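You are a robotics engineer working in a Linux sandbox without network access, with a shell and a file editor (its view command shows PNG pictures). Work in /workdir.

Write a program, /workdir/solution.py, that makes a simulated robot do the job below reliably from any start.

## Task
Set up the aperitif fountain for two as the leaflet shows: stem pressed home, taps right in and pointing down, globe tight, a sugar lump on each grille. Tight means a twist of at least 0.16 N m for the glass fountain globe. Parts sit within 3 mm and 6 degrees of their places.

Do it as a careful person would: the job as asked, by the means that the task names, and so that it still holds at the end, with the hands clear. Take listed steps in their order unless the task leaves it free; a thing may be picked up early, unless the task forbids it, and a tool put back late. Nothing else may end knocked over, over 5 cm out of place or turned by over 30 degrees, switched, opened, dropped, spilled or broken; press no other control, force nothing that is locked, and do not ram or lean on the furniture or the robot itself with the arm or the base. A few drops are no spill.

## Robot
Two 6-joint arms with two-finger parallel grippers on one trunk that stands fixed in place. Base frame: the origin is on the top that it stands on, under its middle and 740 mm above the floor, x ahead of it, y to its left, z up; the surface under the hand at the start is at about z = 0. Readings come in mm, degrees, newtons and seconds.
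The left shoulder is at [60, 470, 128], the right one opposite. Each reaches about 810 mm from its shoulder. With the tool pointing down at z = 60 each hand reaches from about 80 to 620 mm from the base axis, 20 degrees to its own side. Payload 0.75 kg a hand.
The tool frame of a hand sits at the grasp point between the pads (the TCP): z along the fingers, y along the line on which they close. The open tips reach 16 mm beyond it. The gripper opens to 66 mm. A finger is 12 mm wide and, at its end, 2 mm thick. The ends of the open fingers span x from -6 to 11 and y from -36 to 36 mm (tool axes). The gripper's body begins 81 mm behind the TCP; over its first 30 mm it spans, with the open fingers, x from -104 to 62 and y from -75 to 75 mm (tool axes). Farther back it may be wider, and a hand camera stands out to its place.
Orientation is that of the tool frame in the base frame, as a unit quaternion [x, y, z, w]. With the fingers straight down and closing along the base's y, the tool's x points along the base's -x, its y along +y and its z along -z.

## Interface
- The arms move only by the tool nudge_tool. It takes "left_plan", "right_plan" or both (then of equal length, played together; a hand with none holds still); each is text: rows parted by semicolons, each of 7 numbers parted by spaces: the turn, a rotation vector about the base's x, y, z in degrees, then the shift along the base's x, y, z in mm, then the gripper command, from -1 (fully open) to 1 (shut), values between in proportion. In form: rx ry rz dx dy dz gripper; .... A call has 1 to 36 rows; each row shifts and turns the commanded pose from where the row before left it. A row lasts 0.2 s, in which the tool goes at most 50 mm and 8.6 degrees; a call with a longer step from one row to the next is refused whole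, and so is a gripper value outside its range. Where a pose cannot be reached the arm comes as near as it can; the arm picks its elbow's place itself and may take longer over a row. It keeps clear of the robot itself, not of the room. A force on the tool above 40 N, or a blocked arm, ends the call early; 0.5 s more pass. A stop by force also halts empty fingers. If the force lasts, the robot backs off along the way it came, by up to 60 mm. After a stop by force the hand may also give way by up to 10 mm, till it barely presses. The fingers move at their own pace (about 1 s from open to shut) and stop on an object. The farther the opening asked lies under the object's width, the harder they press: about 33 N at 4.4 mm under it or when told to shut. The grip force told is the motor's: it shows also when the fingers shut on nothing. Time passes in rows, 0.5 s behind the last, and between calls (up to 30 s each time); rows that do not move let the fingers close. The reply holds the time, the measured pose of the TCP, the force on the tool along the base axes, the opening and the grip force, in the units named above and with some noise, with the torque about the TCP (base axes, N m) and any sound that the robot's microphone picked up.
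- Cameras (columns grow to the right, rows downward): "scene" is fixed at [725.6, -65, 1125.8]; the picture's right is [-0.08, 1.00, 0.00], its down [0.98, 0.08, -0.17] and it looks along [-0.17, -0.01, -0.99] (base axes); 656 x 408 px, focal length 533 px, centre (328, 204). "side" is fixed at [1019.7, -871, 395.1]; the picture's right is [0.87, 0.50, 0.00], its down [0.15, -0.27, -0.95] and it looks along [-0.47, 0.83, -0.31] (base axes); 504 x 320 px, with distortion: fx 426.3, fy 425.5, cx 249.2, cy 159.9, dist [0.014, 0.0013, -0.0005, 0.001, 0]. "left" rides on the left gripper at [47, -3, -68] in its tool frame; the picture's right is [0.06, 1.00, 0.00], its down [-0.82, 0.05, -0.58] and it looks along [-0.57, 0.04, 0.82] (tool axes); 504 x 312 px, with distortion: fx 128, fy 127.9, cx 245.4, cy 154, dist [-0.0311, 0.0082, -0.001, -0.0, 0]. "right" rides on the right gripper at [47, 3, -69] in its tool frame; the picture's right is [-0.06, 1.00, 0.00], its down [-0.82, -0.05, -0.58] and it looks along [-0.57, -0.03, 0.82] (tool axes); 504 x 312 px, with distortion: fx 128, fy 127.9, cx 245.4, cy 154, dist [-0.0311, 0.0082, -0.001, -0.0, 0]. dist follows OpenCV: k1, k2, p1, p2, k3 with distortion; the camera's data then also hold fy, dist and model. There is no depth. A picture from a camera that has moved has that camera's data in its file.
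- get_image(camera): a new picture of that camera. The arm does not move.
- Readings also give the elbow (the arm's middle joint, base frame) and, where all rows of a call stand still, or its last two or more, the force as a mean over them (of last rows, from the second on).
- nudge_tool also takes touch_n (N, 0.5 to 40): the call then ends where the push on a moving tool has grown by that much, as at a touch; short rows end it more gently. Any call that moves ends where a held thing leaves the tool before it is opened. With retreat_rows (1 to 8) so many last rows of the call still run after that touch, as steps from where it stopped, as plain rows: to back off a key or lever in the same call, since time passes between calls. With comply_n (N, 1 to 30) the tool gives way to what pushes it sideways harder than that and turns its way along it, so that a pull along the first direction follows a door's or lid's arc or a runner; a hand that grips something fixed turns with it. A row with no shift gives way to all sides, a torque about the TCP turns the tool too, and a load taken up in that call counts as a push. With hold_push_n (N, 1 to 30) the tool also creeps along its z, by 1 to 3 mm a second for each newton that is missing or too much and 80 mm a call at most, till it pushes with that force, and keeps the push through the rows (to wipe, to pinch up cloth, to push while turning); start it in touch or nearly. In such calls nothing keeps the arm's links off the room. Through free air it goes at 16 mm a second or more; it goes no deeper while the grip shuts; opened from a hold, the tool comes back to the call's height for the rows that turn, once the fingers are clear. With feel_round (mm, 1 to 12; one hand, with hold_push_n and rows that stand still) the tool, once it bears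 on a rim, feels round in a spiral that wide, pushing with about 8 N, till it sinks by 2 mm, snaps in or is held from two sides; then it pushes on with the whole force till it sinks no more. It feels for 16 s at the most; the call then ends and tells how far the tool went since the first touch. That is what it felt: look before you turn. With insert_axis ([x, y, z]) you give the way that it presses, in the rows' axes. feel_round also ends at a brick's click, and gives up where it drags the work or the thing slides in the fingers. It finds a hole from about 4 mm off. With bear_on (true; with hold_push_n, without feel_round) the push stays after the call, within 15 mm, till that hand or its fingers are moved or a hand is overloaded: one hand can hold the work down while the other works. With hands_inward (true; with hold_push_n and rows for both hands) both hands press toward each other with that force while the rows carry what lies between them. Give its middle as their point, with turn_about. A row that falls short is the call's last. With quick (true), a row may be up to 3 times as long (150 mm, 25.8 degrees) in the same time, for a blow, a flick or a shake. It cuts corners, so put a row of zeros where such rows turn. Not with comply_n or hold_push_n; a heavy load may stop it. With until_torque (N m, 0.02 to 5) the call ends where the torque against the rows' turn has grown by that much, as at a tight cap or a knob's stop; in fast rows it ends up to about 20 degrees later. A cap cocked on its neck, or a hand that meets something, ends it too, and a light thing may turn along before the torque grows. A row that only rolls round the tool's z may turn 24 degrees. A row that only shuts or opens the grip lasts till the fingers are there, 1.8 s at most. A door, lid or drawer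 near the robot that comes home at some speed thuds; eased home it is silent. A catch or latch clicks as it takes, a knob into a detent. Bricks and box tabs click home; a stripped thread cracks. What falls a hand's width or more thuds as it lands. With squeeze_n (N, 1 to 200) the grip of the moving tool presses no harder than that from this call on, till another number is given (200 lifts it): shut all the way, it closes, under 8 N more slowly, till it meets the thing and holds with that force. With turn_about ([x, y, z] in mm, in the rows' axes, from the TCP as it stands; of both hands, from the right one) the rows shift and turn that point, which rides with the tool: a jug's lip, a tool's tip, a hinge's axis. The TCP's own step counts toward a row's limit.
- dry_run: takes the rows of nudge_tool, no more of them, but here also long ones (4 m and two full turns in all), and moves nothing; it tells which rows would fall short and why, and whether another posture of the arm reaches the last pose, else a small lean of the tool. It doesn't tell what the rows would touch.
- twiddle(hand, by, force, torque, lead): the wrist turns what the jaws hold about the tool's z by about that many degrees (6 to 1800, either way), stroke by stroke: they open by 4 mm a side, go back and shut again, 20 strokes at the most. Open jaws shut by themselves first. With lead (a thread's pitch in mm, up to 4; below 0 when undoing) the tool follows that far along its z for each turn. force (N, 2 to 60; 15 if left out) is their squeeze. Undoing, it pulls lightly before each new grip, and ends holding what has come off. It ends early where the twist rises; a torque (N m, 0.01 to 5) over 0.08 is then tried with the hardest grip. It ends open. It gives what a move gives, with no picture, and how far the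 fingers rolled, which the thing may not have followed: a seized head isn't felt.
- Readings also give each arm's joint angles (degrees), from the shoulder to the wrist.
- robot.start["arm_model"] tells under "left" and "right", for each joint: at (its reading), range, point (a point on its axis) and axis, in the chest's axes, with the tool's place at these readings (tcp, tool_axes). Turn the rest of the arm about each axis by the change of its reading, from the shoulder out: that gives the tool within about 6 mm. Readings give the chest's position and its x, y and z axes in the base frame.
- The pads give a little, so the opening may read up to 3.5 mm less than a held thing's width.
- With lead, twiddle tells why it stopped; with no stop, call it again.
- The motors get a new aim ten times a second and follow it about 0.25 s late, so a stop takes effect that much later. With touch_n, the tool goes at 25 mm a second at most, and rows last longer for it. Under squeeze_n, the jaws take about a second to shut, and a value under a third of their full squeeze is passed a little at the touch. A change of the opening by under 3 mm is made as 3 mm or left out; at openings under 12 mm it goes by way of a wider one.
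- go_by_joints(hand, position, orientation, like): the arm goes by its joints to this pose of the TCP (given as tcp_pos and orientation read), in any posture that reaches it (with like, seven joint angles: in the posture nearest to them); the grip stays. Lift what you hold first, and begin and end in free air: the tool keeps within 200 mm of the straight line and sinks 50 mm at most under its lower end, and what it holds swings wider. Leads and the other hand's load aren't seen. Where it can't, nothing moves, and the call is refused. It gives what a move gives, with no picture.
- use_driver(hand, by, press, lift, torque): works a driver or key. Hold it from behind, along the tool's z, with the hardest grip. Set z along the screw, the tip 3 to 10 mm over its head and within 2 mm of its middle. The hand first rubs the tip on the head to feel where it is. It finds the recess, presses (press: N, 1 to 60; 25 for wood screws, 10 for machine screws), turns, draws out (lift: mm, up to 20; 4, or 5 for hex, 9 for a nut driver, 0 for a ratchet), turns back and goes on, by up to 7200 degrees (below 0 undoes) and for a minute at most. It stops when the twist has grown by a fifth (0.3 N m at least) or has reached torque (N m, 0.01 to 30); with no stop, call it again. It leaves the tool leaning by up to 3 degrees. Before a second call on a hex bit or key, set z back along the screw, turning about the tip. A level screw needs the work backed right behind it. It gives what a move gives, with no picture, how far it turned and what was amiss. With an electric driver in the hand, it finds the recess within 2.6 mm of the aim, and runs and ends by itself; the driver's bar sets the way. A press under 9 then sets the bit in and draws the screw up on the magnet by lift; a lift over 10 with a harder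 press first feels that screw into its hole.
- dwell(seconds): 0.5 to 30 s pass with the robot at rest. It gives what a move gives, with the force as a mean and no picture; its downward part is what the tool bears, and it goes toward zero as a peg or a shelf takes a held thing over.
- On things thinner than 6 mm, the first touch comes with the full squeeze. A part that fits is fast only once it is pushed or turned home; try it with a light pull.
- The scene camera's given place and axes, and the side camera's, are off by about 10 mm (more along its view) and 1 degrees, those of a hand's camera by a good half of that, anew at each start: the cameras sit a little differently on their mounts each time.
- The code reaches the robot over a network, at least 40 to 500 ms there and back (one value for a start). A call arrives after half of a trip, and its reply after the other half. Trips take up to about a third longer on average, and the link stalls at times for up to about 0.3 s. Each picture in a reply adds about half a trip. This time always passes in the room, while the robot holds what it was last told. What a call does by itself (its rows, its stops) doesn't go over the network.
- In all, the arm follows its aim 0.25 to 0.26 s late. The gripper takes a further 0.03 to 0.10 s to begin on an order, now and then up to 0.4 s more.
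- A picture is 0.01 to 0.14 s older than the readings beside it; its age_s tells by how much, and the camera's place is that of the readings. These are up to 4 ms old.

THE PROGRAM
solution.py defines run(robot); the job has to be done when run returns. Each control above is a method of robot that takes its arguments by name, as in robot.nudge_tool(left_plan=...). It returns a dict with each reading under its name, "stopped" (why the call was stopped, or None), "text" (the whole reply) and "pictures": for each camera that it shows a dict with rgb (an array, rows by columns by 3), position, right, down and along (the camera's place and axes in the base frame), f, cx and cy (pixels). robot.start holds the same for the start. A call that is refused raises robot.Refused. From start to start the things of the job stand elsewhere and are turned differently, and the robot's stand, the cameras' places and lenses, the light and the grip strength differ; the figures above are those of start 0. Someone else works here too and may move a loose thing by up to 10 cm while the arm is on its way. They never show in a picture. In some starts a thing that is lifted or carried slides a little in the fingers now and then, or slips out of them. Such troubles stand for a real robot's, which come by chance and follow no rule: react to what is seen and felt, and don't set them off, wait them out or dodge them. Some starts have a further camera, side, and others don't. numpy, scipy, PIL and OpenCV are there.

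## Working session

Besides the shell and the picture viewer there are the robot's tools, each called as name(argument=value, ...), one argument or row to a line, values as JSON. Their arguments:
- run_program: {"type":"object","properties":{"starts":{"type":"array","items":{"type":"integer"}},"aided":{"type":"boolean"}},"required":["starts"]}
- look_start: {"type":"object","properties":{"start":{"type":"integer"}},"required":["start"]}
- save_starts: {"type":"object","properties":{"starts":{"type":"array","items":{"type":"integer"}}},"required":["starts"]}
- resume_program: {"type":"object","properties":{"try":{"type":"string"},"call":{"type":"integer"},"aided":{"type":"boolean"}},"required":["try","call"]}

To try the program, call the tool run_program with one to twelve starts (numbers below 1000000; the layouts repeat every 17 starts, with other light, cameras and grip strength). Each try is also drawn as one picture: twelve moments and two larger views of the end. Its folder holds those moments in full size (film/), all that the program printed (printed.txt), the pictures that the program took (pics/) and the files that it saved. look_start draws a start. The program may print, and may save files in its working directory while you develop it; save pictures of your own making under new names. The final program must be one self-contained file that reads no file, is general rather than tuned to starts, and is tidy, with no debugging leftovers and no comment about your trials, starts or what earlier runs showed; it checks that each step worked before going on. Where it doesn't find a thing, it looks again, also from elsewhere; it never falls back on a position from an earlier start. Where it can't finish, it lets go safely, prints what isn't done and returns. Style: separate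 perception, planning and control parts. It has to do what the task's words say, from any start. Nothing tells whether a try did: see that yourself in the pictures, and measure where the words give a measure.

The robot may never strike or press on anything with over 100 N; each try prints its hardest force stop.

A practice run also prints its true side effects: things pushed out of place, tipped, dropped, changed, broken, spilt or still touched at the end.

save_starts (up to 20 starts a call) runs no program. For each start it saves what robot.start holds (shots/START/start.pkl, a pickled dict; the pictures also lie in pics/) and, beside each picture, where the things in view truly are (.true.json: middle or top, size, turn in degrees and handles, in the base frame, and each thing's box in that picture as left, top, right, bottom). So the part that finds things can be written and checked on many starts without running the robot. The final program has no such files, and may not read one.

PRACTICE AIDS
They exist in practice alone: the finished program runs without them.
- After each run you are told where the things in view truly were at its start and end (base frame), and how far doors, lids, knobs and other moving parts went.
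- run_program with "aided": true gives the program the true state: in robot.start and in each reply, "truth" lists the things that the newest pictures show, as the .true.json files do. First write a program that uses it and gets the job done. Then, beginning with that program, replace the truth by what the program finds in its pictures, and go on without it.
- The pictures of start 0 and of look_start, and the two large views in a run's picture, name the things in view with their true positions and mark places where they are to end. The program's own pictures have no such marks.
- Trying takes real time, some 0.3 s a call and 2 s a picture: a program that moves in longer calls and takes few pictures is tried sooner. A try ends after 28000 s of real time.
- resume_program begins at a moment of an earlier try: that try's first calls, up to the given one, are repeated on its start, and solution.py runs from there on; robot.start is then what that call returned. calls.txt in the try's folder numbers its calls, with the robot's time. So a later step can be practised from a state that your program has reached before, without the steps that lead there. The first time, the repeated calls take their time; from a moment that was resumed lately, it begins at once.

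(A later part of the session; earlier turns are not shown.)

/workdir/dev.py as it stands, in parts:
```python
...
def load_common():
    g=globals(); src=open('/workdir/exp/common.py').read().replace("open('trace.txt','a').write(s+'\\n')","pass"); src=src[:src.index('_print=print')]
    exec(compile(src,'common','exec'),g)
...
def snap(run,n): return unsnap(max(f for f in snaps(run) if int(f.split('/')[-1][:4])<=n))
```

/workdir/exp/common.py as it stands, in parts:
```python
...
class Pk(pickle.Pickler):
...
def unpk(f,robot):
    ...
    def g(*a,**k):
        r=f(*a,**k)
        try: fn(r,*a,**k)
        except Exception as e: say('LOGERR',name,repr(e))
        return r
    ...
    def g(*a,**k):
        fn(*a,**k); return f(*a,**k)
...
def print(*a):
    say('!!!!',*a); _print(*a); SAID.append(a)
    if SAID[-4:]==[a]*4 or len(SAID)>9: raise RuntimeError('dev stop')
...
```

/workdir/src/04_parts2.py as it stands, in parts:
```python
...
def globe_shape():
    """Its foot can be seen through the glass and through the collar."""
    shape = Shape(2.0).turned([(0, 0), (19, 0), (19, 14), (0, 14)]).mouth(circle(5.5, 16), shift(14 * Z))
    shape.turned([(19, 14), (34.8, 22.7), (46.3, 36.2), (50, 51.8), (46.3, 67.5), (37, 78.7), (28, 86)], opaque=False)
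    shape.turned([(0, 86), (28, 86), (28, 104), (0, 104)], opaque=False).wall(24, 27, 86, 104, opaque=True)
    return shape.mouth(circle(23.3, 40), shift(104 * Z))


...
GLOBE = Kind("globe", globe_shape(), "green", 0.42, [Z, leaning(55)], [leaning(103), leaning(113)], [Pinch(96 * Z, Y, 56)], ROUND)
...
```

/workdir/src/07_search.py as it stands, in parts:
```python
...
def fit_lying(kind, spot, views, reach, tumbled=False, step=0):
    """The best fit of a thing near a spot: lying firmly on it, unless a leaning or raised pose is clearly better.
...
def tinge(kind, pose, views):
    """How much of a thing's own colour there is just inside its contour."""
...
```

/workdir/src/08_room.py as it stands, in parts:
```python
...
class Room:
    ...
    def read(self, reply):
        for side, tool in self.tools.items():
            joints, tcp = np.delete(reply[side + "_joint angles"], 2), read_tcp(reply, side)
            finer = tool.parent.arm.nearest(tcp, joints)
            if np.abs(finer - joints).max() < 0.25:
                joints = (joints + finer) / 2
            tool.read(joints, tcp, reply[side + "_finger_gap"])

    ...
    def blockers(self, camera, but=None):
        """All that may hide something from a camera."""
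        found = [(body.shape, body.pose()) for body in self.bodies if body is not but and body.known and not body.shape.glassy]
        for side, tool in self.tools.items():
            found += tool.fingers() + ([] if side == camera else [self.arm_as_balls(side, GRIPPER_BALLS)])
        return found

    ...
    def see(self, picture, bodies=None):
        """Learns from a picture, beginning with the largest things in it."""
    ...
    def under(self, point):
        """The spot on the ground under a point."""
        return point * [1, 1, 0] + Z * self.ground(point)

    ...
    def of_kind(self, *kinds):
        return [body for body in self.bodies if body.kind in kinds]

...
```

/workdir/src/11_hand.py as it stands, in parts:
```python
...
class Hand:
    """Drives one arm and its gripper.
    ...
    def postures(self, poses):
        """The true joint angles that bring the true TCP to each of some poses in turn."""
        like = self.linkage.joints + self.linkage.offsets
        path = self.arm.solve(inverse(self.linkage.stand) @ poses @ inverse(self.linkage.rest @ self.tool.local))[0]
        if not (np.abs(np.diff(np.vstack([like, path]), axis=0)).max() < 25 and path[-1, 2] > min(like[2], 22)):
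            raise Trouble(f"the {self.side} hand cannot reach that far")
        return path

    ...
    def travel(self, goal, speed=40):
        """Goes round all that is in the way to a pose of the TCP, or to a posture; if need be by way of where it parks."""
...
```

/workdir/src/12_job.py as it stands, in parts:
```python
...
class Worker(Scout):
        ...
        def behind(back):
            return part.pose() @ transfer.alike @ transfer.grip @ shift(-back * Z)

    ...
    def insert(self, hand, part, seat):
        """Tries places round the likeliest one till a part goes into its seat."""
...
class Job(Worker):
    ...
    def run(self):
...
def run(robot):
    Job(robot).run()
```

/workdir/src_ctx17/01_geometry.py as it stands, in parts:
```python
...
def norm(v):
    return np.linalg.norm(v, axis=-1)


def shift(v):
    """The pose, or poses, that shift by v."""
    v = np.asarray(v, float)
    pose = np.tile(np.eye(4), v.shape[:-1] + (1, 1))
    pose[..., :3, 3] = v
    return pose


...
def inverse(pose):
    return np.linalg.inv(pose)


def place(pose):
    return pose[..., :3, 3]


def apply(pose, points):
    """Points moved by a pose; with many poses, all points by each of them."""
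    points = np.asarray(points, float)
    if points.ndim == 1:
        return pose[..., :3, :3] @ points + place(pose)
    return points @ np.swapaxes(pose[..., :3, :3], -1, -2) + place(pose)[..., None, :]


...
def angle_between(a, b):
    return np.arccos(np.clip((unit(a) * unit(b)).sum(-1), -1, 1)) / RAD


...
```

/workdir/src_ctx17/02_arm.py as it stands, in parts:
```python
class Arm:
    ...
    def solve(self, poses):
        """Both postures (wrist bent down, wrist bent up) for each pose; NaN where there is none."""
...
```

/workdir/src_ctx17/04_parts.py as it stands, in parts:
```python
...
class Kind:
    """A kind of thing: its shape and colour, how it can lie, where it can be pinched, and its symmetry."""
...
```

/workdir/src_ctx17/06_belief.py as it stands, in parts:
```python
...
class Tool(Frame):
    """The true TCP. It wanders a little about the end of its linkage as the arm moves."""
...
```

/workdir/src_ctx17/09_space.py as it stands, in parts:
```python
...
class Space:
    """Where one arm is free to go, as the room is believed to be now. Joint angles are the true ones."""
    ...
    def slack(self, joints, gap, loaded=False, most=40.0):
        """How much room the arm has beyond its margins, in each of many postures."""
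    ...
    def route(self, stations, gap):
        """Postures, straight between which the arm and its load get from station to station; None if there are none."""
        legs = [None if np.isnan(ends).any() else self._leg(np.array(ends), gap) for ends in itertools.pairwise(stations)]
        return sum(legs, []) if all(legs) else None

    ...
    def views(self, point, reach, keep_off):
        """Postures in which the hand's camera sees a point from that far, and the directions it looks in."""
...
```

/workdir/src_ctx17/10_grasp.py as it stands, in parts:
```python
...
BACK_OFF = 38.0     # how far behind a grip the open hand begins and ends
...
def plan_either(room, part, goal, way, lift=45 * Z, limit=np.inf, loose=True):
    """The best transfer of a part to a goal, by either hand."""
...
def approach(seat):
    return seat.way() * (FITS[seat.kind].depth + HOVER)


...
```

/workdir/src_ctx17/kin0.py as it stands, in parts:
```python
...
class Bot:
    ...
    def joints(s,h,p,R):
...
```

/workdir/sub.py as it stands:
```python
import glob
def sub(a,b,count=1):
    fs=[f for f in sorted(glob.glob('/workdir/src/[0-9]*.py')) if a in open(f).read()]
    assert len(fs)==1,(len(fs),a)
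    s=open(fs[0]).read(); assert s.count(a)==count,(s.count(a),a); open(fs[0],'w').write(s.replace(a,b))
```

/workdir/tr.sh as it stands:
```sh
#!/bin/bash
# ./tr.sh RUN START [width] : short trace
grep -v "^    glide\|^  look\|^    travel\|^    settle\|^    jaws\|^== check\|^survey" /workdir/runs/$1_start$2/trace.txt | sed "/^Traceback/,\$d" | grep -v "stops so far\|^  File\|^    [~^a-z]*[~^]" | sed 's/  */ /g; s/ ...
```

View /workdir/v/a.jpg

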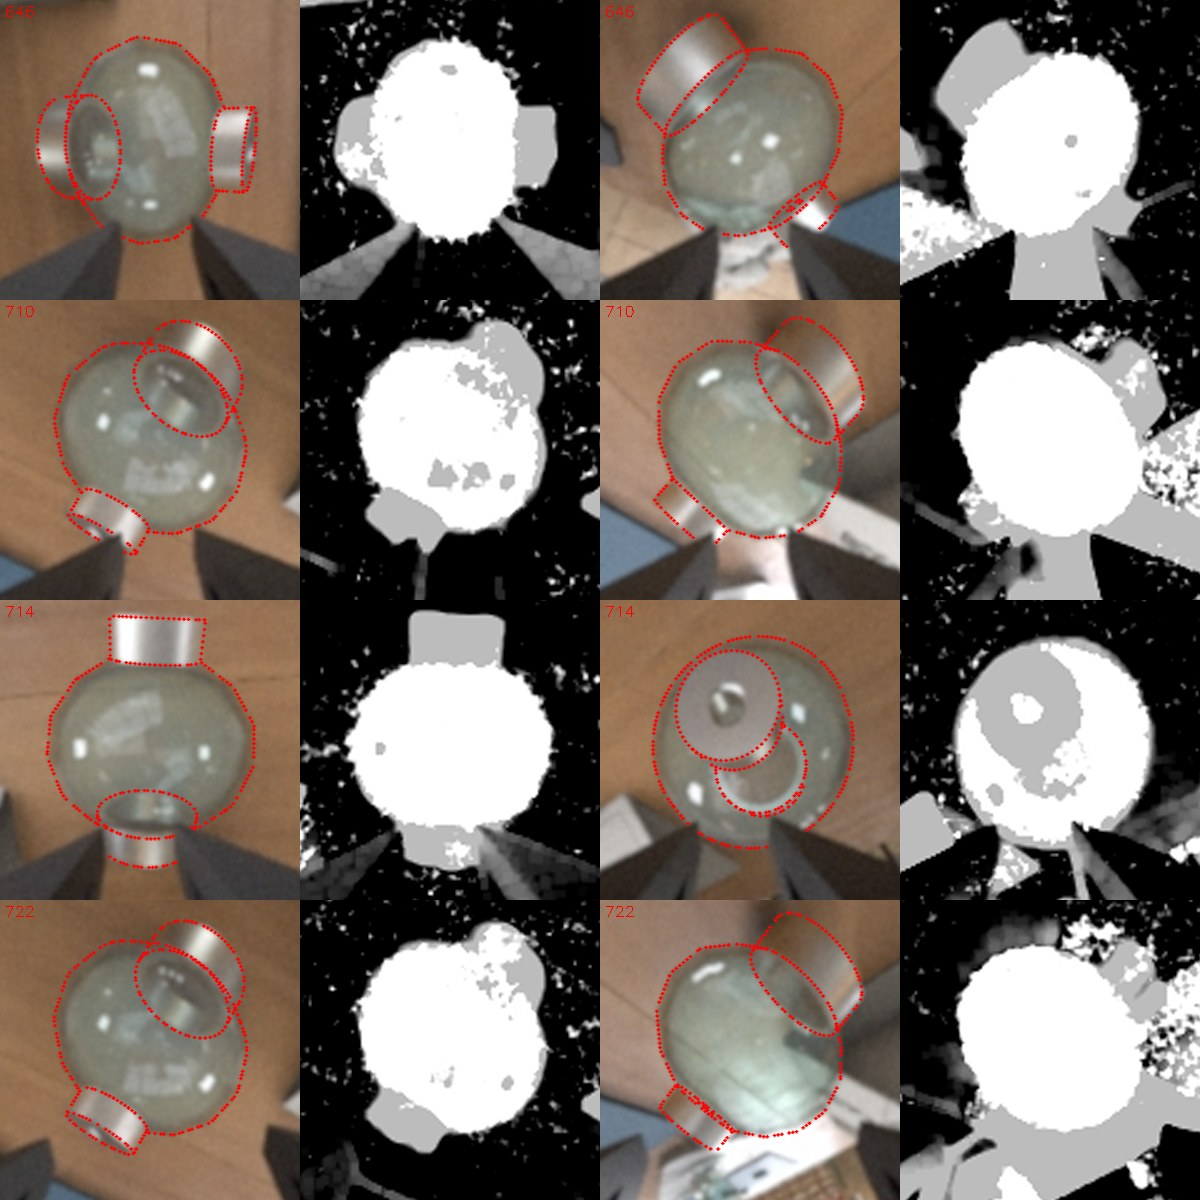

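```bash
cd /workdir && grep -hE "fit [0-9]+ globe" runs/0{36,37,38,44}_*/trace.txt | cut -c1-140 | awk '{print $4,$5,$10}' | sort | uniq -c | awk '{printf "%s; ", $0} END {print ""}' | tr -s ' '; grep -E "fit [0-9]+ [a-z]+ False" runs/0{37,38,44}_*/trace.txt | grep -v start140 | cut -c6-160 | head -50; sed -n 100,200p src/05_picture.py
```

```text
 1 False 0.22 103; 1 False 0.44 103; 1 False 0.47 0; 1 False 0.63 0; 1 False 0.65 103; 4 False None 0; 14 False None 113; 2 True 0.35 0; 1 True 0.38 0; 1 True 0.43 0; 1 True 0.46 0; 2 True 0.49 0; 1 True 0.49 55; 4 True 0.50 0; 1 True 0.51 0; 1 True 0.52 0; 2 True 0.53 0; 1 True 0.53 56; 1 True 0.54 0; 1 True 0.54 103; 1 True 0.54 113; 1 True 0.54 55; 2 True 0.55 0; 1 True 0.55 113; 1 True 0.56 103; 1 True 0.56 55; 2 True 0.57 0; 1 True 0.57 113; 2 True 0.58 0; 2 True 0.59 0; 1 True 0.59 55; 2 True 0.60 0; 2 True 0.61 0; 1 True 0.61 103; 1 True 0.61 113; 1 True 0.62 0; 2 True 0.63 0; 1 True 0.63 113; 1 True 0.64 0; 1 True 0.64 55; 3 True 0.65 0; 1 True 0.65 103; 2 True 0.66 0; 2 True 0.67 0; 1 True 0.69 0; 1 True 0.69 103; 2 True 0.70 0; 2 True 0.71 0; 2 True 0.71 103; 1 True 0.75 0; 1 True 0.75 55; 1 True 0.89 0; 1 True 0.93 0; 
037_start108/trace.txt:  fit 32 stem False None [377.0, 409.0, 19.0] -129.00 95 est [377.63 411.13  23.11] -129.99 95.31
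037_start108/trace.txt:  fit 36 stem False None [377.0, 409.0, 19.0] -129.00 95 est [378.57 410.9   25.51] -79.79 83.23
037_start108/trace.txt:  fit 42 stem False None [377.0, 409.0, 19.0] -129.00 95 est [355.74 435.88  30.59] 11.22 96.94
037_start108/trace.txt:  fit 46 stem False None [377.0, 409.0, 19.0] -129.00 95 est [394.82 408.15  26.29] -105.56 90.14
037_start108/trace.txt:  fit 52 stem False None [377.0, 409.0, 19.0] -129.00 95 est [285.55 245.28  17.33] 6.86 89.55
037_start108/trace.txt:  fit 57 stem False None [377.0, 409.0, 19.0] -129.00 95 est [189.82 238.76  22.79] -75.94 105.87
037_start108/trace.txt:  fit 65 stem False None [377.0, 409.0, 19.0] -129.00 95 est [ 665.9  -317.71   15.95] 110.60 90.08
037_start108/trace.txt:  fit 69 stem False None [377.0, 409.0, 19.0] -129.00 95 est [ 667.89 -456.09   34.1 ] 11.61 93.05
037_start108/trace.txt:  fit 77 stem False None [377.0, 409.0, 19.0] -129.00 95 est [405.63 363.34  21.89] -177.98 89.20
037_start108/trace.txt:  fit 81 stem False None [377.0, 409.0, 19.0] -129.00 95 est [384.82 468.05  23.12] -67.97 104.40
037_start108/trace.txt:  fit 88 stem False None [377.0, 409.0, 19.0] -129.00 95 est [ 663.18 -332.63   16.83] -78.31 90.36
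037_start108/trace.txt:  fit 96 stem False None [377.0, 409.0, 19.0] -129.00 95 est [ 614.47 -360.49   15.12] -143.14 89.53
037_start108/trace.txt:  fit 100 stem False None [377.0, 409.0, 19.0] -129.00 95 est [ 577.16 -391.01   13.02] 63.03 88.06
037_start110/trace.txt:  fit 170 lump False None [596.0, 563.0, 13.0] 142.00 29 est [595.44 569.82  10.36] 134.83 13.47
037_start111/trace.txt:  fit 46 stem False None [408.0, 166.0, 19.0] 147.00 88 est [411.32 138.37  16.47] -0.16 89.99
037_start111/trace.txt:  fit 325 lump False None [598.0, 347.0, 14.0] -144.00 0 est [629.68 422.19   8.07] 20.00 80.91
037_start111/trace.txt:  fit 329 lump False None [598.0, 347.0, 14.0] -144.00 0 est [691.42 474.75  17.13] 95.02 95.11
037_start111/trace.txt:  fit 728 key False None [657.0, -348.0, 8.0] -95.00 96 est [ 637.32 -276.41   16.5 ] 0.00 90.00
037_start112/trace.txt:  fit 273 lump False None [569.0, -306.0, 14.0] -74.00 0 est [ 606.02 -392.05   14.53] 107.37 1.62
037_start114/trace.txt:  fit 531 tap False None [573.0, 209.0, 17.0] 63.00 90 est [542.42 169.45  17.67] 63.02 89.37
037_start114/trace.txt:  fit 536 tap False None [573.0, 209.0, 17.0] 63.00 90 est [579.66 134.41  23.15] -14.59 160.86
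037_start115/trace.txt:  fit 215 lump False 0.31 [579.0, -456.0, 13.0] -102.00 28 est [ 586.08 -456.15    8.04] 78.95 0.10
037_start118/trace.txt:  fit 406 globe False 0.47 [437.0, -238.0, 60.0] 102.00 0 est [ 442.9  -242.01   59.34] 2.40 0.88
038_start111/trace.txt:  fit 439 key False None [530.0, -479.0, 8.0] -6.00 96 est [ 602.7  -456.98   14.42] 139.31 1.08
038_start113/trace.txt:  fit 265 grille False None [598.0, 379.0, 16.0] 144.00 0 est [422.8  414.38  16.  ] 0.06 0.00
038_start114/trace.txt:  fit 488 key False None [595.0, 515.0, 8.0] -42.00 96 est [620.59 455.96  12.55] 60.97 0.40
038_start119/trace.txt:  fit 259 lump False None [589.0, -370.0, 14.0] 124.00 0 est [ 623.27 -408.65   14.4 ] 118.45 11.68
038_start119/trace.txt:  fit 263 lump False None [589.0, -370.0, 14.0] 124.00 0 est [ 581.45 -405.29   11.12] 173.75 21.40
038_start119/trace.txt:  fit 380 tap False 0.39 [546.0, -332.0, 28.0] -100.00 1 est [ 548.75 -333.83   35.99] -101.74 177.83
038_start121/trace.txt:  fit 192 grille False None [622.0, -250.0, 16.0] -97.00 0 est [ 644.17 -305.28   15.4 ] -3.09 0.92
038_start121/trace.txt:  fit 196 grille False None [622.0, -250.0, 16.0] -97.00 0 est [ 702.86 -216.42   28.27] -152.36 14.01
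038_start122/trace.txt:  fit 33 glass False 0.07 [499.0, 251.0, 49.0] 3.00 0 est [502.52 186.08  47.38] 4.95 0.75
038_start122/trace.txt:  fit 52 glass False None [498.0, 250.0, 49.0] -1.00 0 est [501.97 187.93  47.37] 4.75 0.75
038_start122/trace.txt:  fit 118 glass False None [498.0, 250.0, 49.0] -1.00 0 est [502.16 187.47  47.27] 4.69 0.78
038_start122/trace.txt:  fit 122 glass False None [498.0, 250.0, 49.0] -1.00 0 est [495.59 197.47  33.48] 137.79 92.49
038_start124/trace.txt:  fit 160 globe False 0.44 [278.0, -172.0, 44.0] 52.00 103 est [ 277.67 -170.46   45.81] 165.95 103.25
044_start139/trace.txt:  fit 535 key False None [609.0, 273.0, 16.0] 173.00 96 est [581.45 336.8   16.71] 98.55 97.52
044_start141/trace.txt:  fit 205 glass False None [330.0, -45.0, 41.0] 96.00 0 est [358.54 -47.1   44.62] -10.72 12.35
044_start141/trace.txt:  fit 209 glass False None [330.0, -45.0, 41.0] 96.00 0 est [397.67 -31.36  25.37] 118.29 88.32
044_start141/trace.txt:  fit 215 grille False None [655.0, 358.0, 14.0] -77.00 18 est [650.93 369.07  13.66] -108.62 17.68
044_start141/trace.txt:  fit 220 globe False 0.22 [278.0, -172.0, 44.0] 52.00 103 est [ 283.52 -167.15   47.76] 171.32 108.15
044_start142/trace.txt:  fit 185 grille False None [610.0, 375.0, 16.0] -30.00 0 est [291.62 268.24   8.03] -0.06 0.01
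044_start144/trace.txt:  fit 153 glass False None [636.0, -435.0, 25.0] 40.00 88 est [ 560.87 -425.83   41.02] 0.16 0.01
044_start144/trace.txt:  fit 157 glass False None [636.0, -435.0, 25.0] 40.00 88 est [ 520.23 -492.29   27.94] -3.87 85.84
044_start145/trace.txt:  fit 859 globe False None [343.0, -304.0, 52.0] 147.00 0 est [ 344.39 -283.49   55.8 ] 150.09 122.73
044_start145/trace.txt:  fit 863 globe False None [343.0, -304.0, 52.0] 147.00 0 est [ 354.81 -274.62   49.81] -71.45 103.08
044_start146/trace.txt:  fit 244 lump False None [630.0, -309.0, 14.0] -76.00 0 est [ 610.14 -386.9    14.57] 107.89 1.27
        self.matches = {}   # for each thing that was sought in it, the share of its edges that were found

    def shows(self, body):
        return self.matches.get(body, 0) > body.kind.least_match

    def pixels(self, points):
        """Where points given in the camera's axes appear; far outside for those behind it."""
        depth = np.maximum(points[..., 2], 1e-3)
        x, y = np.clip(points[..., 0] / depth, -4, 4), np.clip(points[..., 1] / depth, -4, 4)
        k1, k2, p1, p2, _ = self.lens
        r2 = x * x + y * y
        bent = 1 + r2 * (k1 + k2 * r2)
        u = x * bent + 2 * p1 * x * y + p2 * (r2 + 2 * x * x)
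        v = y * bent + 2 * p2 * x * y + p1 * (r2 + 2 * y * y)
        return np.stack([u, v], -1) * self.focal + self.centre

    def project(self, points):
        return self.pixels(apply(inverse(self.pose), points))

    def rays(self, pixels):
        """The directions, in outer axes, in which pixels look."""
        pixels = np.asarray(pixels, float)
        flat = (pixels - self.centre) / self.focal
        ones = np.ones(flat.shape[:-1] + (1,))
        for _ in range(6):
            flat = flat + 0.9 * (pixels - self.pixels(np.concatenate([flat, ones], -1))) / self.focal
        return unit(np.concatenate([flat, ones], -1)) @ self.pose[:3, :3].T

    def on_plane(self, pixels, z):
        rays = self.rays(pixels)
        return place(self.pose) + rays * ((z - self.pose[2, 3]) / np.minimum(rays[..., 2:], -1e-3))

    def inside(self, pixels, margin=3):
        return np.all((pixels > margin) & (pixels < self.size - 1 - margin), -1)

    def tints(self):
        """Each pixel as a mix of the wood and the board near it: warmth (wood 1, board -1), greenness, brightness."""
        rgb = blurred(self.rgb, 0.7) + 1
        small = rgb[::4, ::4]
        redness = (small[..., 0] - small[..., 2]) / small.sum(2)
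        grounds = []
        for chosen, usual in ((redness > 0.13, (170, 125, 83)), (redness < -0.09, (72, 102, 126))):
            colour = np.median(np.vstack([small[chosen & (small.max(2) > 70)], [usual] * 15]), 0)
            alike = (angle_between(small, colour) < 4.5) & (np.abs(np.log(norm(small) / norm(colour))) < 0.6)
            weights = cv2.erode(alike.astype(np.uint8), disc(1))[..., None]
            local = (blurred(small * weights, 6) + 0.02 * colour) / (blurred(weights, 6)[..., None] + 0.02)
            grounds.append(cv2.resize(local.astype(np.float32), self.size))
        wood, blue = grounds
        normal = unit(np.cross(blue, wood))
        warm, cold, green = ((rgb * axis).sum(2) for axis in (np.cross(normal, blue), np.cross(wood, normal), normal))
        total = np.maximum(warm + cold, 1)
        maps = (warm - cold) / total, green / np.maximum(rgb.sum(2), 220), total / norm(np.cross(blue, wood))
        return [m.astype(np.float32) for m in maps]

    def standout(self):
        """How surely each pixel shows something other than table or board, from 0 to 1."""
        warmth, green, _ = self.tints
        return blurred(np.maximum(ramp(np.abs(warmth), 0.8, 0.4), ramp(green, 0.006, 0.018)), 1)

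    def hues(self):
        """How surely each pixel has each of the colours of the things, from 0 to 1."""
        warmth, green, brightness = self.tints
        pale = cv2.morphologyEx(ramp(np.abs(warmth), 0.8, 0.5) * ramp(brightness, 0.5, 0.7), cv2.MORPH_OPEN, np.ones((3, 3)))
        brass, tinted = ramp(green, 0.015, 0.03), ramp(green, 0.003, 0.008)
        dark = ramp(brightness, 0.8, 0.6) * ramp(np.abs(warmth), 0.9, 0.7)
        return {"blue": ramp(warmth, -0.3, -0.7), "pale": pale * ramp(green, 0.014, 0.006),
                "brass": np.maximum(brass, 0.6 * np.maximum(pale, tinted)), "green": np.maximum(tinted, 0.7 * pale),
                "dark": np.maximum(dark, 0.8 * brass)}

    def covered(self, things, margin):
        """Which pixels some shapes at their poses cover."""
        mask = np.zeros(self.rgb.shape[:2], np.uint8)
        for shape, pose in things:
            for corners in shape.corners:
                points = apply(inverse(self.pose) @ pose, corners)
                if points[:, 2].min() > 5:
                    cv2.fillConvexPoly(mask, cv2.convexHull(self.pixels(points).round().astype(np.int32)), 1)
        return cv2.dilate(mask, disc(margin)) > 0

    def colours(self):
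        return Layer(blurred(self.rgb, 0.6))

    def greenery(self):
        """The faint green of glass, which shows its outline before any background."""
        return Layer(cv2.merge([3900 * blurred(np.clip(self.tints[1], -0.02, 0.05), 1)] * 3))


class Edges:
    """The edges that a body should show in a picture, and those found near them."""

    FAINT = 6.0     # the contrast of an edge that is half trusted

    def __init__(self, picture, shape, pose, blockers=(), spacing=2.0):
        eye = place(picture.pose)
        self.picture = picture
        self.layer, self.noise = (picture.greenery, 0.75) if shape.glassy else (picture.colours, 0.45)
```

```bash
cd /workdir && export OMP_NUM_THREADS=1; sed -n 200,262p src/05_picture.py; cat > t5.py <<'E'
exec(open('/workdir/dev.py').read()); load_common()
import re
tiles=[]
for d in sorted(glob.glob('/workdir/runs/044_start*')+glob.glob('/workdir/runs/038_start*')):
    L=open(d+'/trace.txt').read().split('\n'); run=d.split('/')[-1]
    for i,l in enumerate(L):
        m=re.match(r'\s*fit (\d+) globe (\w+) \S+ (\[.*?\]) (\S+) (\S+) est \[(.*?)\]',l)
        if not m or int(sys.argv[1])!=int(run[-1])%2: continue
        n=int(m[1]); looks=[x.split() for x in L[:i] if x.startswith('  look')][-2:]
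        if int(looks[-1][1])!=n or looks[0][2]!=looks[1][2]: continue
        est=np.array(m[6].split(),float); tr=np.array(eval(m[3])); views=[]
        for x in looks:
            room,P,truth=snap(run,int(x[1])); room.see(P); g=room.of_kind(GLOBE)[0]
            views.append((P,[b for b in room.blockers(x[2]) if b[0] is not g.shape]))
        pose,match,merit=fit_lying(GLOBE,room.under(est),views,6,True,0)
        print(run,n,m[2],'match %.2f merit %.2f tinge %.2f'%(match,merit,tinge(GLOBE,pose,views)),'off %.0f'%norm(apply(pose,GLOBE.shape.middle)-tr),'tilt %.0f'%angle_between(pose[:3,2],Z),m[5],flush=True)
E
(python3 t5.py 0 > t5a.txt &); python3 t5.py 1 > t5b.txt; sleep 45; sort -k5 t5a.txt t5b.txt
```

```text
        self.layer, self.noise = (picture.greenery, 0.75) if shape.glassy else (picture.colours, 0.45)
        local, tangents, outward = shape.outline(apply(inverse(pose), eye))
        points, tangents, outward = apply(pose, local), tangents @ pose[:3, :3].T, outward @ pose[:3, :3].T
        tangents *= np.where((np.cross(points - eye, tangents) * outward).sum(1) < 0, -1, 1)[:, None]
        pixels = picture.project(points)
        runs = (picture.project(points + 0.1 * tangents) - pixels) / 0.1
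        lengths = norm(runs) * shape.step
        keep = picture.inside(pixels) & (np.cumsum(np.minimum(lengths / spacing, 1)) % 1 < lengths / spacing)
        if shape.glassy:    # its tint tells only before the table, and from above the foot's edge is lost in what is under it
            keep &= angle_between(points - eye, -Z) < 76
            keep &= (local[:, 2] > 10) | (angle_between(eye - place(pose), pose[:3, 2]) > 25)
        for other, at in blockers:
            middle = apply(at, other.middle) - eye
            rays = points - eye
            nearest = rays * np.clip(rays @ middle / (rays * rays).sum(1), 0, 1)[:, None]
            test = keep & (norm(nearest - middle) < other.radius)
            keep[test] = ~other.hides(apply(inverse(at), eye), apply(inverse(at), points[test]), slack=0.1)
        self.local, self.pixels, self.contours = local[keep], pixels[keep], outward[keep].any(1)
        self.normals = unit(runs[keep] @ [[0, 1], [-1, 0]])
        self.shades = shape.shade * self.contours
        self.count = keep.sum()

    def search(self, reach):
        self.offsets, self.strengths = self.layer.edges_across(self.pixels, self.normals, self.shades, reach)
        return self

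    def across(self, points):
        return ((self.picture.project(points) - self.pixels) * self.normals).sum(-1)

    def rows(self, pose):
        """How far each edge moves across itself, in pixels, with the body's motion."""
        points = apply(pose, self.local)
        probes = self.across(points + 0.05 * np.eye(4, 3)[:, None])
        pull = (probes[:3] - probes[3]).T / 0.05
        return np.hstack([pull, np.cross(points, pull)])

    def measure(self, pose, width):
        """Residuals in pixels, their weights, and their change with the body's motion."""
        misses = self.offsets - self.across(apply(pose, self.local))[:, None]
        trust = self.strengths ** 2 / (self.strengths ** 2 + self.FAINT ** 2)
        merit = trust * np.sqrt(self.strengths) * np.exp(-0.5 * (misses / width) ** 2)
        rows, best = np.arange(self.count), merit.argmax(1)
        residuals = misses[rows, best]
        weights = trust[rows, best] / (1 + (residuals / width) ** 2) ** 2 * np.where(self.contours, 1, 0.6)
        return residuals, weights, self.rows(pose)

    def information(self, pose, width, most=40, swelling=0.3):
        """What the edges tell about the body's motion, as information matrix and pull.

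        Edges next to each other share their errors, so no more than some of them count; and the
        whole contour may look swollen or shrunk by blur.
        """
        residuals, weights, rows = self.measure(pose, width)
        weights = weights * min(1, most / max(weights.sum(), 1e-6)) / self.noise ** 2
        rows = np.column_stack([rows, self.contours])
        information, pull = rows.T @ (rows * weights[:, None]), rows.T @ (weights * residuals)
        share = information[:-1, -1] / (information[-1, -1] + swelling ** -2)
        return information[:-1, :-1] - np.outer(share, information[-1, :-1]), pull[:-1] - share * pull[-1]

    def match(self, pose):
        """The share of the edges that are found where the pose puts them."""
        return self.measure(pose, 1.2)[1].sum() / np.where(self.contours, 1, 0.6).sum()
044_start140 680 False match 0.09 merit 0.16 tinge 0.48 off 454 tilt 54 113
044_start140 702 False match 0.10 merit 0.14 tinge 0.36 off 929 tilt 55 113
044_start140 698 False match 0.10 merit 0.17 tinge 0.35 off 899 tilt 55 113
044_start140 688 False match 0.11 merit 0.18 tinge 0.34 off 585 tilt 55 113
044_start145 863 False match 0.12 merit 0.21 tinge 0.71 off 23 tilt 1 0
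044_start140 669 False match 0.13 merit 0.20 tinge 0.34 off 763 tilt 1 113
044_start140 652 False match 0.13 merit 0.29 tinge 0.58 off 23 tilt 102 113
044_start140 673 False match 0.19 merit 0.28 tinge 0.47 off 784 tilt 105 113
044_start140 662 False match 0.25 merit 0.51 tinge 0.78 off 5 tilt 113 113
044_start145 859 False match 0.26 merit 0.44 tinge 0.73 off 15 tilt 1 0
038_start124 160 False match 0.33 merit 0.64 tinge 0.64 off 3 tilt 115 103
044_start140 658 False match 0.35 merit 0.67 tinge 0.77 off 4 tilt 112 113
044_start140 712 False match 0.36 merit 0.70 tinge 0.81 off 5 tilt 112 113
044_start140 648 False match 0.39 merit 0.75 tinge 0.78 off 4 tilt 113 113
044_start140 724 False match 0.40 merit 0.69 tinge 0.82 off 4 tilt 112 113
044_start140 743 False match 0.41 merit 0.71 tinge 0.81 off 4 tilt 113 113
044_start140 728 False match 0.41 merit 0.78 tinge 0.78 off 4 tilt 113 113
044_start140 735 True match 0.44 merit 0.73 tinge 0.79 off 4 tilt 112 113
044_start141 220 False match 0.44 merit 0.84 tinge 0.79 off 8 tilt 103 103
038_start111 341 True match 0.46 merit 0.79 tinge 0.76 off 7 tilt 1 0
044_start147 614 True match 0.46 merit 0.80 tinge 0.74 off 4 tilt 103 103
044_start141 834 True match 0.47 merit 0.87 tinge 0.83 off 7 tilt 103 103
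044_start140 747 True match 0.49 merit 0.86 tinge 0.77 off 4 tilt 113 113
044_start140 716 True match 0.50 merit 0.91 tinge 0.81 off 4 tilt 114 113
038_start118 722 True match 0.50 merit 0.93 tinge 0.76 off 8 tilt 0 0
038_start108 663 True match 0.52 merit 0.84 tinge 0.78 off 6 tilt 56 55
038_start121 81 True match 0.53 merit 0.90 tinge 0.55 off 2 tilt 0 0
038_start113 748 True match 0.54 merit 0.88 tinge 0.72 off 8 tilt 103 103
038_start123 667 True match 0.54 merit 0.89 tinge 0.84 off 3 tilt 113 113
044_start142 660 True match 0.54 merit 0.90 tinge 0.83 off 10 tilt 56 55
038_start116 644 True match 0.54 merit 0.96 tinge 0.81 off 4 tilt 0 0
044_start143 616 True match 0.55 merit 0.87 tinge 0.68 off 3 tilt 103 103
044_start139 69 True match 0.55 merit 0.88 tinge 0.72 off 4 tilt 0 0
038_start119 965 True match 0.55 merit 0.90 tinge 0.79 off 4 tilt 55 55
038_start124 767 True match 0.57 merit 0.97 tinge 0.81 off 2 tilt 103 103
038_start118 433 True match 0.57 merit 0.98 tinge 0.73 off 8 tilt 0 0
038_start111 580 True match 0.59 merit 1.04 tinge 0.80 off 6 tilt 0 0
038_start120 679 True match 0.60 merit 1.04 tinge 0.76 off 2 tilt 0 0
044_start138 79 True match 0.60 merit 1.11 tinge 0.66 off 17 tilt 54 0
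044_start148 648 True match 0.61 merit 0.98 tinge 0.77 off 1 tilt 0 0
038_start121 985 True match 0.61 merit 1.00 tinge 0.69 off 2 tilt 0 0
038_start121 1077 True match 0.62 merit 1.01 tinge 0.71 off 2 tilt 0 0
038_start122 128 True match 0.62 merit 1.02 tinge 0.66 off 9 tilt 0 0
038_start121 1046 True match 0.62 merit 1.02 tinge 0.70 off 2 tilt 0 0
044_start138 633 True match 0.62 merit 1.05 tinge 0.64 off 3 tilt 0 0
044_start137 622 True match 0.62 merit 1.08 tinge 0.77 off 5 tilt 0 0
044_start139 683 True match 0.62 merit 1.11 tinge 0.84 off 2 tilt 1 0
038_start121 1015 True match 0.63 merit 1.02 tinge 0.69 off 2 tilt 0 0
038_start121 1108 True match 0.63 merit 1.03 tinge 0.70 off 2 tilt 0 0
038_start114 656 True match 0.63 merit 1.04 tinge 0.82 off 12 tilt 0 0
044_start145 869 True match 0.63 merit 1.05 tinge 0.83 off 3 tilt 0 0
038_start122 689 True match 0.64 merit 0.96 tinge 0.68 off 8 tilt 0 0
038_start111 621 True match 0.68 merit 1.10 tinge 0.85 off 5 tilt 0 0
038_start121 953 True match 0.68 merit 1.15 tinge 0.65 off 1 tilt 0 0
044_start146 604 True match 0.69 merit 1.16 tinge 0.78 off 9 tilt 0 0
044_start145 365 True match 0.72 merit 1.16 tinge 0.66 off 6 tilt 3 0
038_start122 770 True match 0.76 merit 1.19 tinge 0.72 off 8 tilt 0 0
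044_start145 424 True match 0.92 merit 1.46 tinge 0.84 off 26 tilt 122 0
```

```bash
cd /workdir && export OMP_NUM_THREADS=1; cat > t6.py <<'E'
exec(open('/workdir/dev.py').read()); load_common()
for ck in ('0716','0735'):
    n,w=unpk('runs/044_start140/ck/%s_recover.pkl'%ck,None)
    room=w.room; g=room.of_kind(GLOBE)[0]; seat=w.seats[-1]
    T=plan_either(room,g,seat.pose(),approach(seat)); print(T.side,T.cost)
    sp=Space(room,T.side); goal=g.pose()@T.alike@T.grip@shift(-BACK_OFF*Z); q=sp.postures(goal)
    print(sp.joints.round(),q.round(),place(goal),goal[:3,2],sp.slack(q,66),sp.slack(sp.joints,66))
    t=time.time(); print(sp.route([sp.joints,q],66), sp.route([sp.joints,Hand.PARKED],66), sp.route([Hand.PARKED,q],66),time.time()-t)
    for d in ([0,0,10],[0,0,25],[0,0,50],[0,0,90],[0,0,140]):
        print(d,sp.slack(sp.postures(shift(d)@goal),66))
    for b in (10,30,60): print(b,sp.slack(sp.postures(goal@shift(-b*Z)),66))
E
python3 t6.py
```

```text
right 0.16534784263509525
[  30.   17.   93.   16.  100. -122.] [ 79. -21. 154. -53.  40. 122.] [ 206.44 -269.48   63.38] [ 0.56  0.18 -0.81] 12.27776641845703 37.92190856933594
None [array([  0., -20., 100.,   0.,  90.,   0.])] None 1.4693992137908936
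[0, 0, 10] 16.549514770507812
[0, 0, 25] 16.549514770507812
[0, 0, 50] 16.549514770507812
[0, 0, 90] 16.549514770507812
[0, 0, 140] 28.957168579101562
10 18.046051025390625
30 21.03912353515625
60 10.106400470346117
right 0.33672534143706057
[  -8.  -18.  146.   53.   71. -125.] [ 89. -17. 158. -68.  47. 146.] [ 201.59 -271.39   61.12] [ 0.68  0.21 -0.7 ] 11.382483673095702 29.91213259288284
None [array([  0., -20., 100.,   0.,  90.,   0.])] None 1.0504295825958252
[0, 0, 10] 15.888577651977538
[0, 0, 25] 20.55681915283203
[0, 0, 50] 20.702567973335334
[0, 0, 90] 20.702567973335135
[0, 0, 140] 20.70256797333525
10 18.099988174438476
30 10.378667629928572
60 -3.5482686287483887
```

```bash
cd /workdir && export OMP_NUM_THREADS=1; python3 - <<'E'
import sys; sys.path.insert(0,'/workdir')
from sub import sub
sub('''                vias = self.postures(poses)
''','''                vias = self.postures(np.vstack([poses, *shift(np.outer([50, 110, 170], spread * Z))[:, None] @ tools]))
''')
sub('''GLOBE = Kind("globe", globe_shape(), "green", 0.42,''','''GLOBE = Kind("globe", globe_shape(), "green", 0.33,''')
sub('''        hand.opening = transfer.opening
        hand.travel(behind(BACK_OFF))
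''','''        self.room.failed_grips.append(behind(0))    # till it has worked
        hand.opening = transfer.opening
        hand.travel(behind(BACK_OFF))
''')
sub('''                if abs(hand.tool.gap + 1 - transfer.width) < 3.5:
                    return hand
            self.room.failed_grips.append(behind(0))
''','''                if abs(hand.tool.gap + 1 - transfer.width) < 3.5:
                    self.room.failed_grips.pop()
                    return hand
''')
E
python3 t6.py | grep -v "^\[0\|^[136]0 "; grep -n -B9 -A2 '!!!! Tr' runs/044_start142/trace.txt | cut -c1-200 | head -70
```

```text
right 0.16534784263509525
[  30.   17.   93.   16.  100. -122.] [ 79. -21. 154. -53.  40. 122.] [ 206.44 -269.48   63.38] [ 0.56  0.18 -0.81] 12.27776641845703 37.92190856933594
[array([ 78.57, -36.89, 128.89, -32.84,  71.65,  88.08]), array([ 78.57, -34.98, 139.41, -35.9 ,  61.38,  95.72]), array([ 78.57, -20.69, 154.19, -52.95,  40.17, 121.94])] [array([  0., -20., 100.,   0.,  90.,   0.])] [array([ 41.82, -19.99, 133.13, -26.76,  54.28,  84.32]), array([ 78.57, -28.49, 149.13, -43.16,  48.82, 108.28]), array([ 78.57, -20.69, 154.19, -52.95,  40.17, 121.94])] 1.7195713520050049
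right 0.33672534143706057
[  -8.  -18.  146.   53.   71. -125.] [ 89. -17. 158. -68.  47. 146.] [ 201.59 -271.39   61.12] [ 0.68  0.21 -0.7 ] 11.382483673095702 29.91213259288284
[array([ 50.58, -25.86, 139.07,  -5.07,  52.8 ,  19.41]), array([ 88.51, -31.14, 150.67, -53.49,  57.13, 122.16]), array([ 88.51, -17.4 , 158.17, -68.27,  46.62, 145.79])] [array([  0., -20., 100.,   0.,  90.,   0.])] [array([ 88.51, -27.26, 153.71, -57.47,  53.2 , 129.12]), array([ 88.51, -27.26, 153.71, -57.47,  53.2 , 129.12]), array([ 88.51, -17.4 , 158.17, -68.27,  46.62, 145.79])] 1.1336171627044678
218-  look 168 left board:0.59 grille:0.97 tap:0.59 lump:0.79 (1.0s)
219-    settle 168 l 0.4 [-0.   0.3 -0.2 -0.5  0.5  0.1]
220-    glide 169 l miss [-1.  -0.4 -0.7  0.1  0.1  0.2] push 0.00 F [-0.5  0.2  0.2] T [ 0.06 -0.06  0.03] gap 65.90 sur [ 0.11  0.53 -0.19  0.1   0.19 -0.13]
221-    settle 169 l 1.3 [-1.  -0.4 -0.7  0.1  0.1  0.2]
222-    jaws 170 (0, 15) gap 56.90 grip 12.60
223-    glide 171 l miss [-0.4 -1.5 -5.5 -0.5 -0.  -0.3] push 0.00 F [-1.  -0.3 -3. ] T [ 0.02 -0.09  0.08] gap 56.90 sur [ 0.13 -1.55 -0.72 -0.8   0.38  1.09]
224-  look 172 left board:0.69 plinth:0.51 grille:0.77 tap:0.49 lump:0.84 (1.5s)
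225-lifted 172 grille [-0.1  0.5 -1.5 -3.7 -0.  -0.1] 0.77 [619.0, 446.0, 56.0] -25.00 1 est [619.52 439.21  56.66] 53.47 3.29
226-  # 173 ['stopped in row 7 (left hand): the held thing left the tool; the commanded pose is now the measured one']
227:!!!! Trouble: a thing slipped out of the fingers.
228-== checkpoint 173 recover
229-    travel 176 l q [32. 28. 97. 10. 97. 15.] miss [ 3.1 -1.   4.8 -0.7 -0.7 -0.4]
230:!!!! Trouble: the grille slipped out of the fingers.
231-== checkpoint 176 recover
232-    jaws 178 (32,) gap 32.30 grip 0.00
--
799-  pressed 685 left -1.13 push 0.00 
800-    glide 686 r miss [-0.1  0.3  2.9  0.3 -0.   0. ] push 0.00 F [1.8 2.8 1.2] T [-0.2  -0.06 -0.08] gap 53.10 sur [ 0.09  0.63  0.83  0.05 -0.19 -0.32]
801-    glide 687 r miss [-0.2  0.3  3.   0.4  0.  -0. ] push 1.50 F [1.5 3.1 5.2] T [-0.14  0.04  0.15] gap 53.10 sur [-0.21  0.86  0.68 -0.53 -0.17 -0.14]
802-  pressed 687 left 10.26 push 1.50 
803-home 687 [ 0.11  0.95  5.26  0.38 -0.13 -0.01] False
804-  look 689 right board:0.48 plinth:0.58 grille:0.58 grille:0.58 stem:0.35 globe:0.79 tap:0.63 tap:0.46 glass:0.05 lump:0.83 key:0.22 key:0.55 (2.4s)
805-  look 690 left board:0.49 plinth:0.59 grille:0.60 grille:0.50 stem:0.52 globe:0.55 tap:0.42 tap:0.48 glass:0.27 lump:0.82 lump:0.79 key:0.37 (1.7s)
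806-  measured 690 [450.0, 81.0, 234.0] 35.00 0 est [448.96  73.41 233.7 ] 23.01 0.10
807-inside 690 [0.04 0.15 5.6  0.06 0.05 0.01]
808:!!!! Trouble: the right hand cannot reach that far.
809-== checkpoint 690 recover
810-    travel 693 l q [  0. -20. 100.  -0.  90.  -0.] miss 
```

```bash
cd /workdir && export OMP_NUM_THREADS=1; cat > t7.py <<'E'
exec(open('/workdir/dev.py').read()); load_common()
for ck in ('143/ck/0645','142/ck/0690'):
    n,w=unpk('runs/044_start%s_recover.pkl'%ck,None)
    room=w.room; seat=w.seats[-1]; hand=w.hands['right']
    space, turns = Space(room, hand.side, alone=True), seat.turns(45, 9)
    q=space.postures(turns @ hand.tool.pose()); print(q.round(), space.slack(q, Tool.OPEN), space.joints)
    poses=seat.turns(45,3)@hand.tool.pose()
    print(hand.arm.solve(inverse(hand.linkage.stand) @ poses @ inverse(hand.linkage.rest @ hand.tool.local))[0].round())
E
python3 t7.py; grep -n -A32 "def solve" src/02_arm.py
```

```text
[[  44.   40.   59.   96.   55.   80.]
 [  46.   34.   69.  103.   45.   72.]
 [  49.   30.   76.  114.   35.   62.]
 [  52.   27.   80.  131.   26.   46.]
 [  56.   26.   83.  161.   19.   19.]
 [  60.   26.   82. -160.   19.  -19.]] [ 8.05 14.43 22.44 33.43 40.   40.  ] [43.66 39.49 59.36 96.02 54.93 79.94]
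[[  44.   39.   59.   96.   55.   80.]
 [  44.   37.   63.   98.   52.   77.]
 [  45.   36.   66.  101.   48.   75.]
 [  46.   34.   69.  103.   45.   72.]
 [  47.   33.   72.  106.   41.   69.]
 [  48.   31.   74.  110.   38.   66.]
 [  49.   30.   76.  114.   35.   62.]
 [  50.   29.   78.  119.   31.   58.]
 [  51.   28.   79.  124.   28.   53.]
 [  52.   27.   80.  131.   25.   46.]
 [  53.   27.   81.  139.   23.   39.]
 [  55.   26.   82.  149.   21.   30.]
 [  56.   26.   82.  161.   19.   19.]
 [  57.   26.   83.  174.   18.    6.]
 [  59.   26.   83. -172.   18.   -7.]
 [  60.   26.   82. -159.   19.  -19.]]
[[  40.   41.   56.   95.   55.   80.]
 [  43.   36.   66.  103.   45.   72.]
 [  46.   31.   73.  113.   35.   62.]
 [  49.   29.   78.  130.   25.   46.]
 [  53.   27.   80.  160.   19.   19.]
 [  56.   27.   80. -160.   19.  -19.]] [40.   40.   40.   40.   32.62 21.38] [40.53 41.15 56.4  95.77 54.74 79.94]
[[  41.   41.   56.   96.   55.   80.]
 [  41.   39.   60.   98.   51.   77.]
 [  42.   37.   64.  100.   48.   75.]
 [  43.   35.   67.  103.   45.   72.]
 [  44.   34.   69.  106.   41.   69.]
 [  45.   33.   72.  110.   38.   65.]
 [  46.   31.   74.  114.   34.   62.]
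 [  47.   30.   75.  119.   31.   57.]
 [  48.   30.   77.  124.   28.   52.]
 [  49.   29.   78.  131.   25.   46.]
 [  50.   28.   79.  139.   23.   38.]
 [  51.   28.   80.  149.   21.   29.]
 [  53.   27.   80.  161.   19.   18.]
 [  54.   27.   81.  174.   18.    5.]
 [  55.   27.   81. -173.   18.   -8.]
 [  56.   28.   80. -160.   19.  -20.]]
38:    def solve(self, poses):
39-        """Both postures (wrist bent down, wrist bent up) for each pose; NaN where there is none."""
40-        wrist = place(poses) - poses[..., :3, 2] * self.tool - self.shoulder
41-        span = norm(wrist)
42-        reached = span < self.upper + self.fore
43-        slope = angle_between(wrist, Z)
44-
45-        def corner(near, far):
46-            return np.arccos(np.clip((near ** 2 + span ** 2 - far ** 2) / (2 * near * span), -1, 1)) / RAD
47-
48-        waist = heading(wrist)
49-        shoulder = slope - corner(self.upper, self.fore) - self.bend
50-        forearm = slope + corner(self.fore, self.upper)
51-        m = np.swapaxes(turn(Z, waist) @ turn(Y, forearm), -1, -2) @ poses
52-        postures = []
53-        for side in (1, -1):
54-            pitch = side * np.arccos(np.clip(m[..., 2, 2], -1, 1)) / RAD
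55-            roll = np.arctan2(side * m[..., 1, 2], side * m[..., 0, 2]) / RAD
56-            spin = np.arctan2(side * m[..., 2, 1], -side * m[..., 2, 0]) / RAD
57-            q = np.stack([self.sense * waist, shoulder, forearm - shoulder,
58-                          self.sense * roll, pitch, self.sense * spin], -1)
59-            inside = reached & np.all((q > self.limits[:, 0]) & (q < self.limits[:, 1]), -1)
60-            postures.append(np.where(inside[..., None], q, np.nan))
61-        return np.stack(postures)
62-
63-    def nearest(self, poses, like):
64-        """For each pose the posture that is nearest to like."""
65-        both = self.solve(poses)
66-        apart = np.nan_to_num(np.abs(both - like).sum(-1), nan=np.inf)
67-        return np.where((apart[0] <= apart[1])[..., None], both[0], both[1])
68-
69-
```

```bash
cd /workdir && export OMP_NUM_THREADS=1; python3 - <<'E'
import sys; sys.path.insert(0,'/workdir')
from sub import sub
sub('''        turns = turns[:np.cumprod(space.slack(space.postures(turns @ hand.tool.pose()), Tool.OPEN) > 4).sum()]
''','''        joints = space.postures(turns @ hand.tool.pose())
        smooth = np.abs(np.diff(joints, axis=0, prepend=joints[:1])).max(1) < 27
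        turns = turns[:np.cumprod(smooth & (space.slack(joints, Tool.OPEN) > 4)).sum()]
''')
E
./tr.sh 044 145 150 | grep -n "tap\|!!!\|key" | cut -c1-150 | head -70;  grep -n -B8 -A2 '!!!! Tr' runs/044_start138/trace.txt | cut -c1-200 | head -30
```

```text
6: fit 33 tap True 0.58 [530, 245, 18] -90 15 est [529.42 246.98 19.4 ] -90.56 14.94
68:!!!! Trouble: the sugar lump has turned in the fingers.
72: fit 282 key True 0.55 [491, 402, 23] -39 0 est [487.39 404.4 23.32] 137.76 9.31
92: fit 360 tap True 0.66 [530, 245, 18] -90 15 est [529.55 249.47 17.62] -89.54 14.39
93: fit 365 tap True 0.66 [458, -356, 18] 50 15 est [ 461.14 -352.15 18.38] 49.83 14.66
95:choose tap left cost 0 width 20 tilt 19.90 xup -0.34
96:lifted 374 tap [ 0.7 -0. 1. 0.2 -0.3 -0.3] 0.66 [530, 245, 60] -89 15 est [529.67 249.81 60.79] -88.97 14.48
104:CONFIRM 405 tap True [-0. -0.2 0. -0.1 1.4 1.6] [402, 4, 159] 155 2 plinth [440, -14, 19] -27.00
105:choose tap right cost 1.44 width 11.30 tilt 30.17 xup 0.00
107:!!!! Trouble: a thing slipped out of the fingers.
108: fit 424 tap True 0.56 [463, -341, 17] 20 90 est [ 465.63 -337.28 17.58] 20.65 89.41
110:choose tap right cost 1.20 width 11.30 tilt 90.20 xup 0.00
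111:lifted 434 tap [ 0. 0.4 0.5 -0.3 -0.8 -0.5] 0.54 [463, -342, 61] 19 90 est [ 465.77 -338.81 62.16] 18.71 90.61
143:!!!! Trouble: the tap does not go in.
147: fit 634 tap True 0.40 [476, -212, 17] 120 90 est [ 476.61 -208.19 18.03] 121.04 90.25
148:choose tap right cost 1.02 width 11.30 tilt 90.19 xup 0.00
149: REFIT 642 tap [-0. 0. -0.1 -0.3 0.3 -0.1]
150:lifted 642 tap [-1.8 0.1 1. -5.2 -0.3 -1.7] 0.45 [476, -213, 60] 120 89 est [ 476.07 -209.09 57.92] 120.17 86.97
162:CONFIRM 704 tap True [-0.1 0.2 0.3 -0.1 1.1 -0.1] [477, -33, 159] -28 2 plinth [439, -14, 19] -27.00
164: fit 710 key True 0.46 [596, -462, 15] -41 0 est [ 598.49 -459.08 14.59] 139.93 2.93
165: fit 715 key True 0.55 [491, 402, 23] -39 0 est [490.47 405.36 21.26] 139.92 0.40
166:choose key right cost 0.34 width 27 tilt 50.06 xup 0.77
167:lifted 725 key [ -0.1 1.4 1.2 -12.3 0. -0. ] 0.39 [595, -460, 61] -41 0 est [ 597.67 -456.83 59.87] -40.71 7.28
175:CONFIRM 770 key True [-0.2 -0. 0.4 -0.2 -0.1 -2.2] [502, -45, 176] -27 2 plinth [439, -14, 19] -27.00
176:choose key left cost 0.35 width 27 tilt 49.54 xup 0.76
177:lifted 780 key [-0.2 -0.8 1.6 0.4 1. -0.3] 0.61 [492, 401, 66] -38 1 est [489.79 405.26 62.45] 141.83 1.27
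185:CONFIRM 826 key True [-0.2 0.1 0.2 0.2 -0.6 -0.6] [376, 16, 176] -27 2 plinth [439, -14, 19] -27.00
186:CONFIRM 843 key True [-0.2 -0.1 0.2 -0.3 -0.2 -0.9] [502, -45, 176] -27 2 plinth [439, -14, 19] -27.00
187:CONFIRM 854 key True [ 0. -0.1 0.1 -0.3 1.1 1.7] [376, 16, 176] -27 2 plinth [439, -14, 19] -27.00
218:CONFIRM 1178 key True [ 0.1 -0.4 0.6 -0.3 -0.6 -2.5] [502, -45, 176] -27 2 plinth [440, -13, 19] -27.00
219:CONFIRM 1192 key True [-0.3 -0.1 0. -0.5 0.4 -0.9] [376, 16, 176] -27 2 plinth [440, -13, 19] -27.00
221:!!!! The fountain is set up.
342-  look 269 right board:0.69 board:0.66 plinth:0.59 grille:0.50 globe:0.14 tap:0.47 glass:0.53 lump:0.84 (1.6s)
343-    glide 270 r miss [ 0.3  0.5  1.5  0.1 -0.1 -0.3] push 0.00 F [1.6 0.7 0.4] T [-0.08  0.04  0.  ] gap 30.60 sur [-0.15  0.43  0.29  0.08 -0.25 -0.02]
344-  look 271 right board:0.62 plinth:0.63 globe:0.15 glass:0.64 lump:0.90 (1.1s)
345-    settle 271 r 1.0 [0.5 0.1 2.2 0.4 0.3 0.3]
346-    glide 272 r miss [ 5.7 -0.3 16.6  0.4 -1.7  0.7] push 0.00 F [ 1.5  1.1 17.6] T [-0.74  1.34  0.06] gap 30.60 sur [-0.02  1.64  0.78  0.32 -0.51  0.87]
347-    settle 275 r 17.1 [ 3.5  0.2 16.6  0.4 -1.6  0.6]
348-    jaws 276 (np.int64(30),) gap 30.60 grip 0.00
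349-    glide 277 r miss [-1.9  0.2 -7.3 -0.1  0.6 -0.3] push 0.00 F [ 0.3 -1.  -2.5] T [ 0.06 -0.08  0.05] gap 30.60 sur [ 0.12 -1.94 -0.94 -0.    0.54 -0.62]
350:!!!! Trouble: the fingers did not get hold of the sugar lump as planned.
351-== checkpoint 277 recover
352-    travel 280 r q [ -0. -20. 101.   0.  90.   1.] miss 
```

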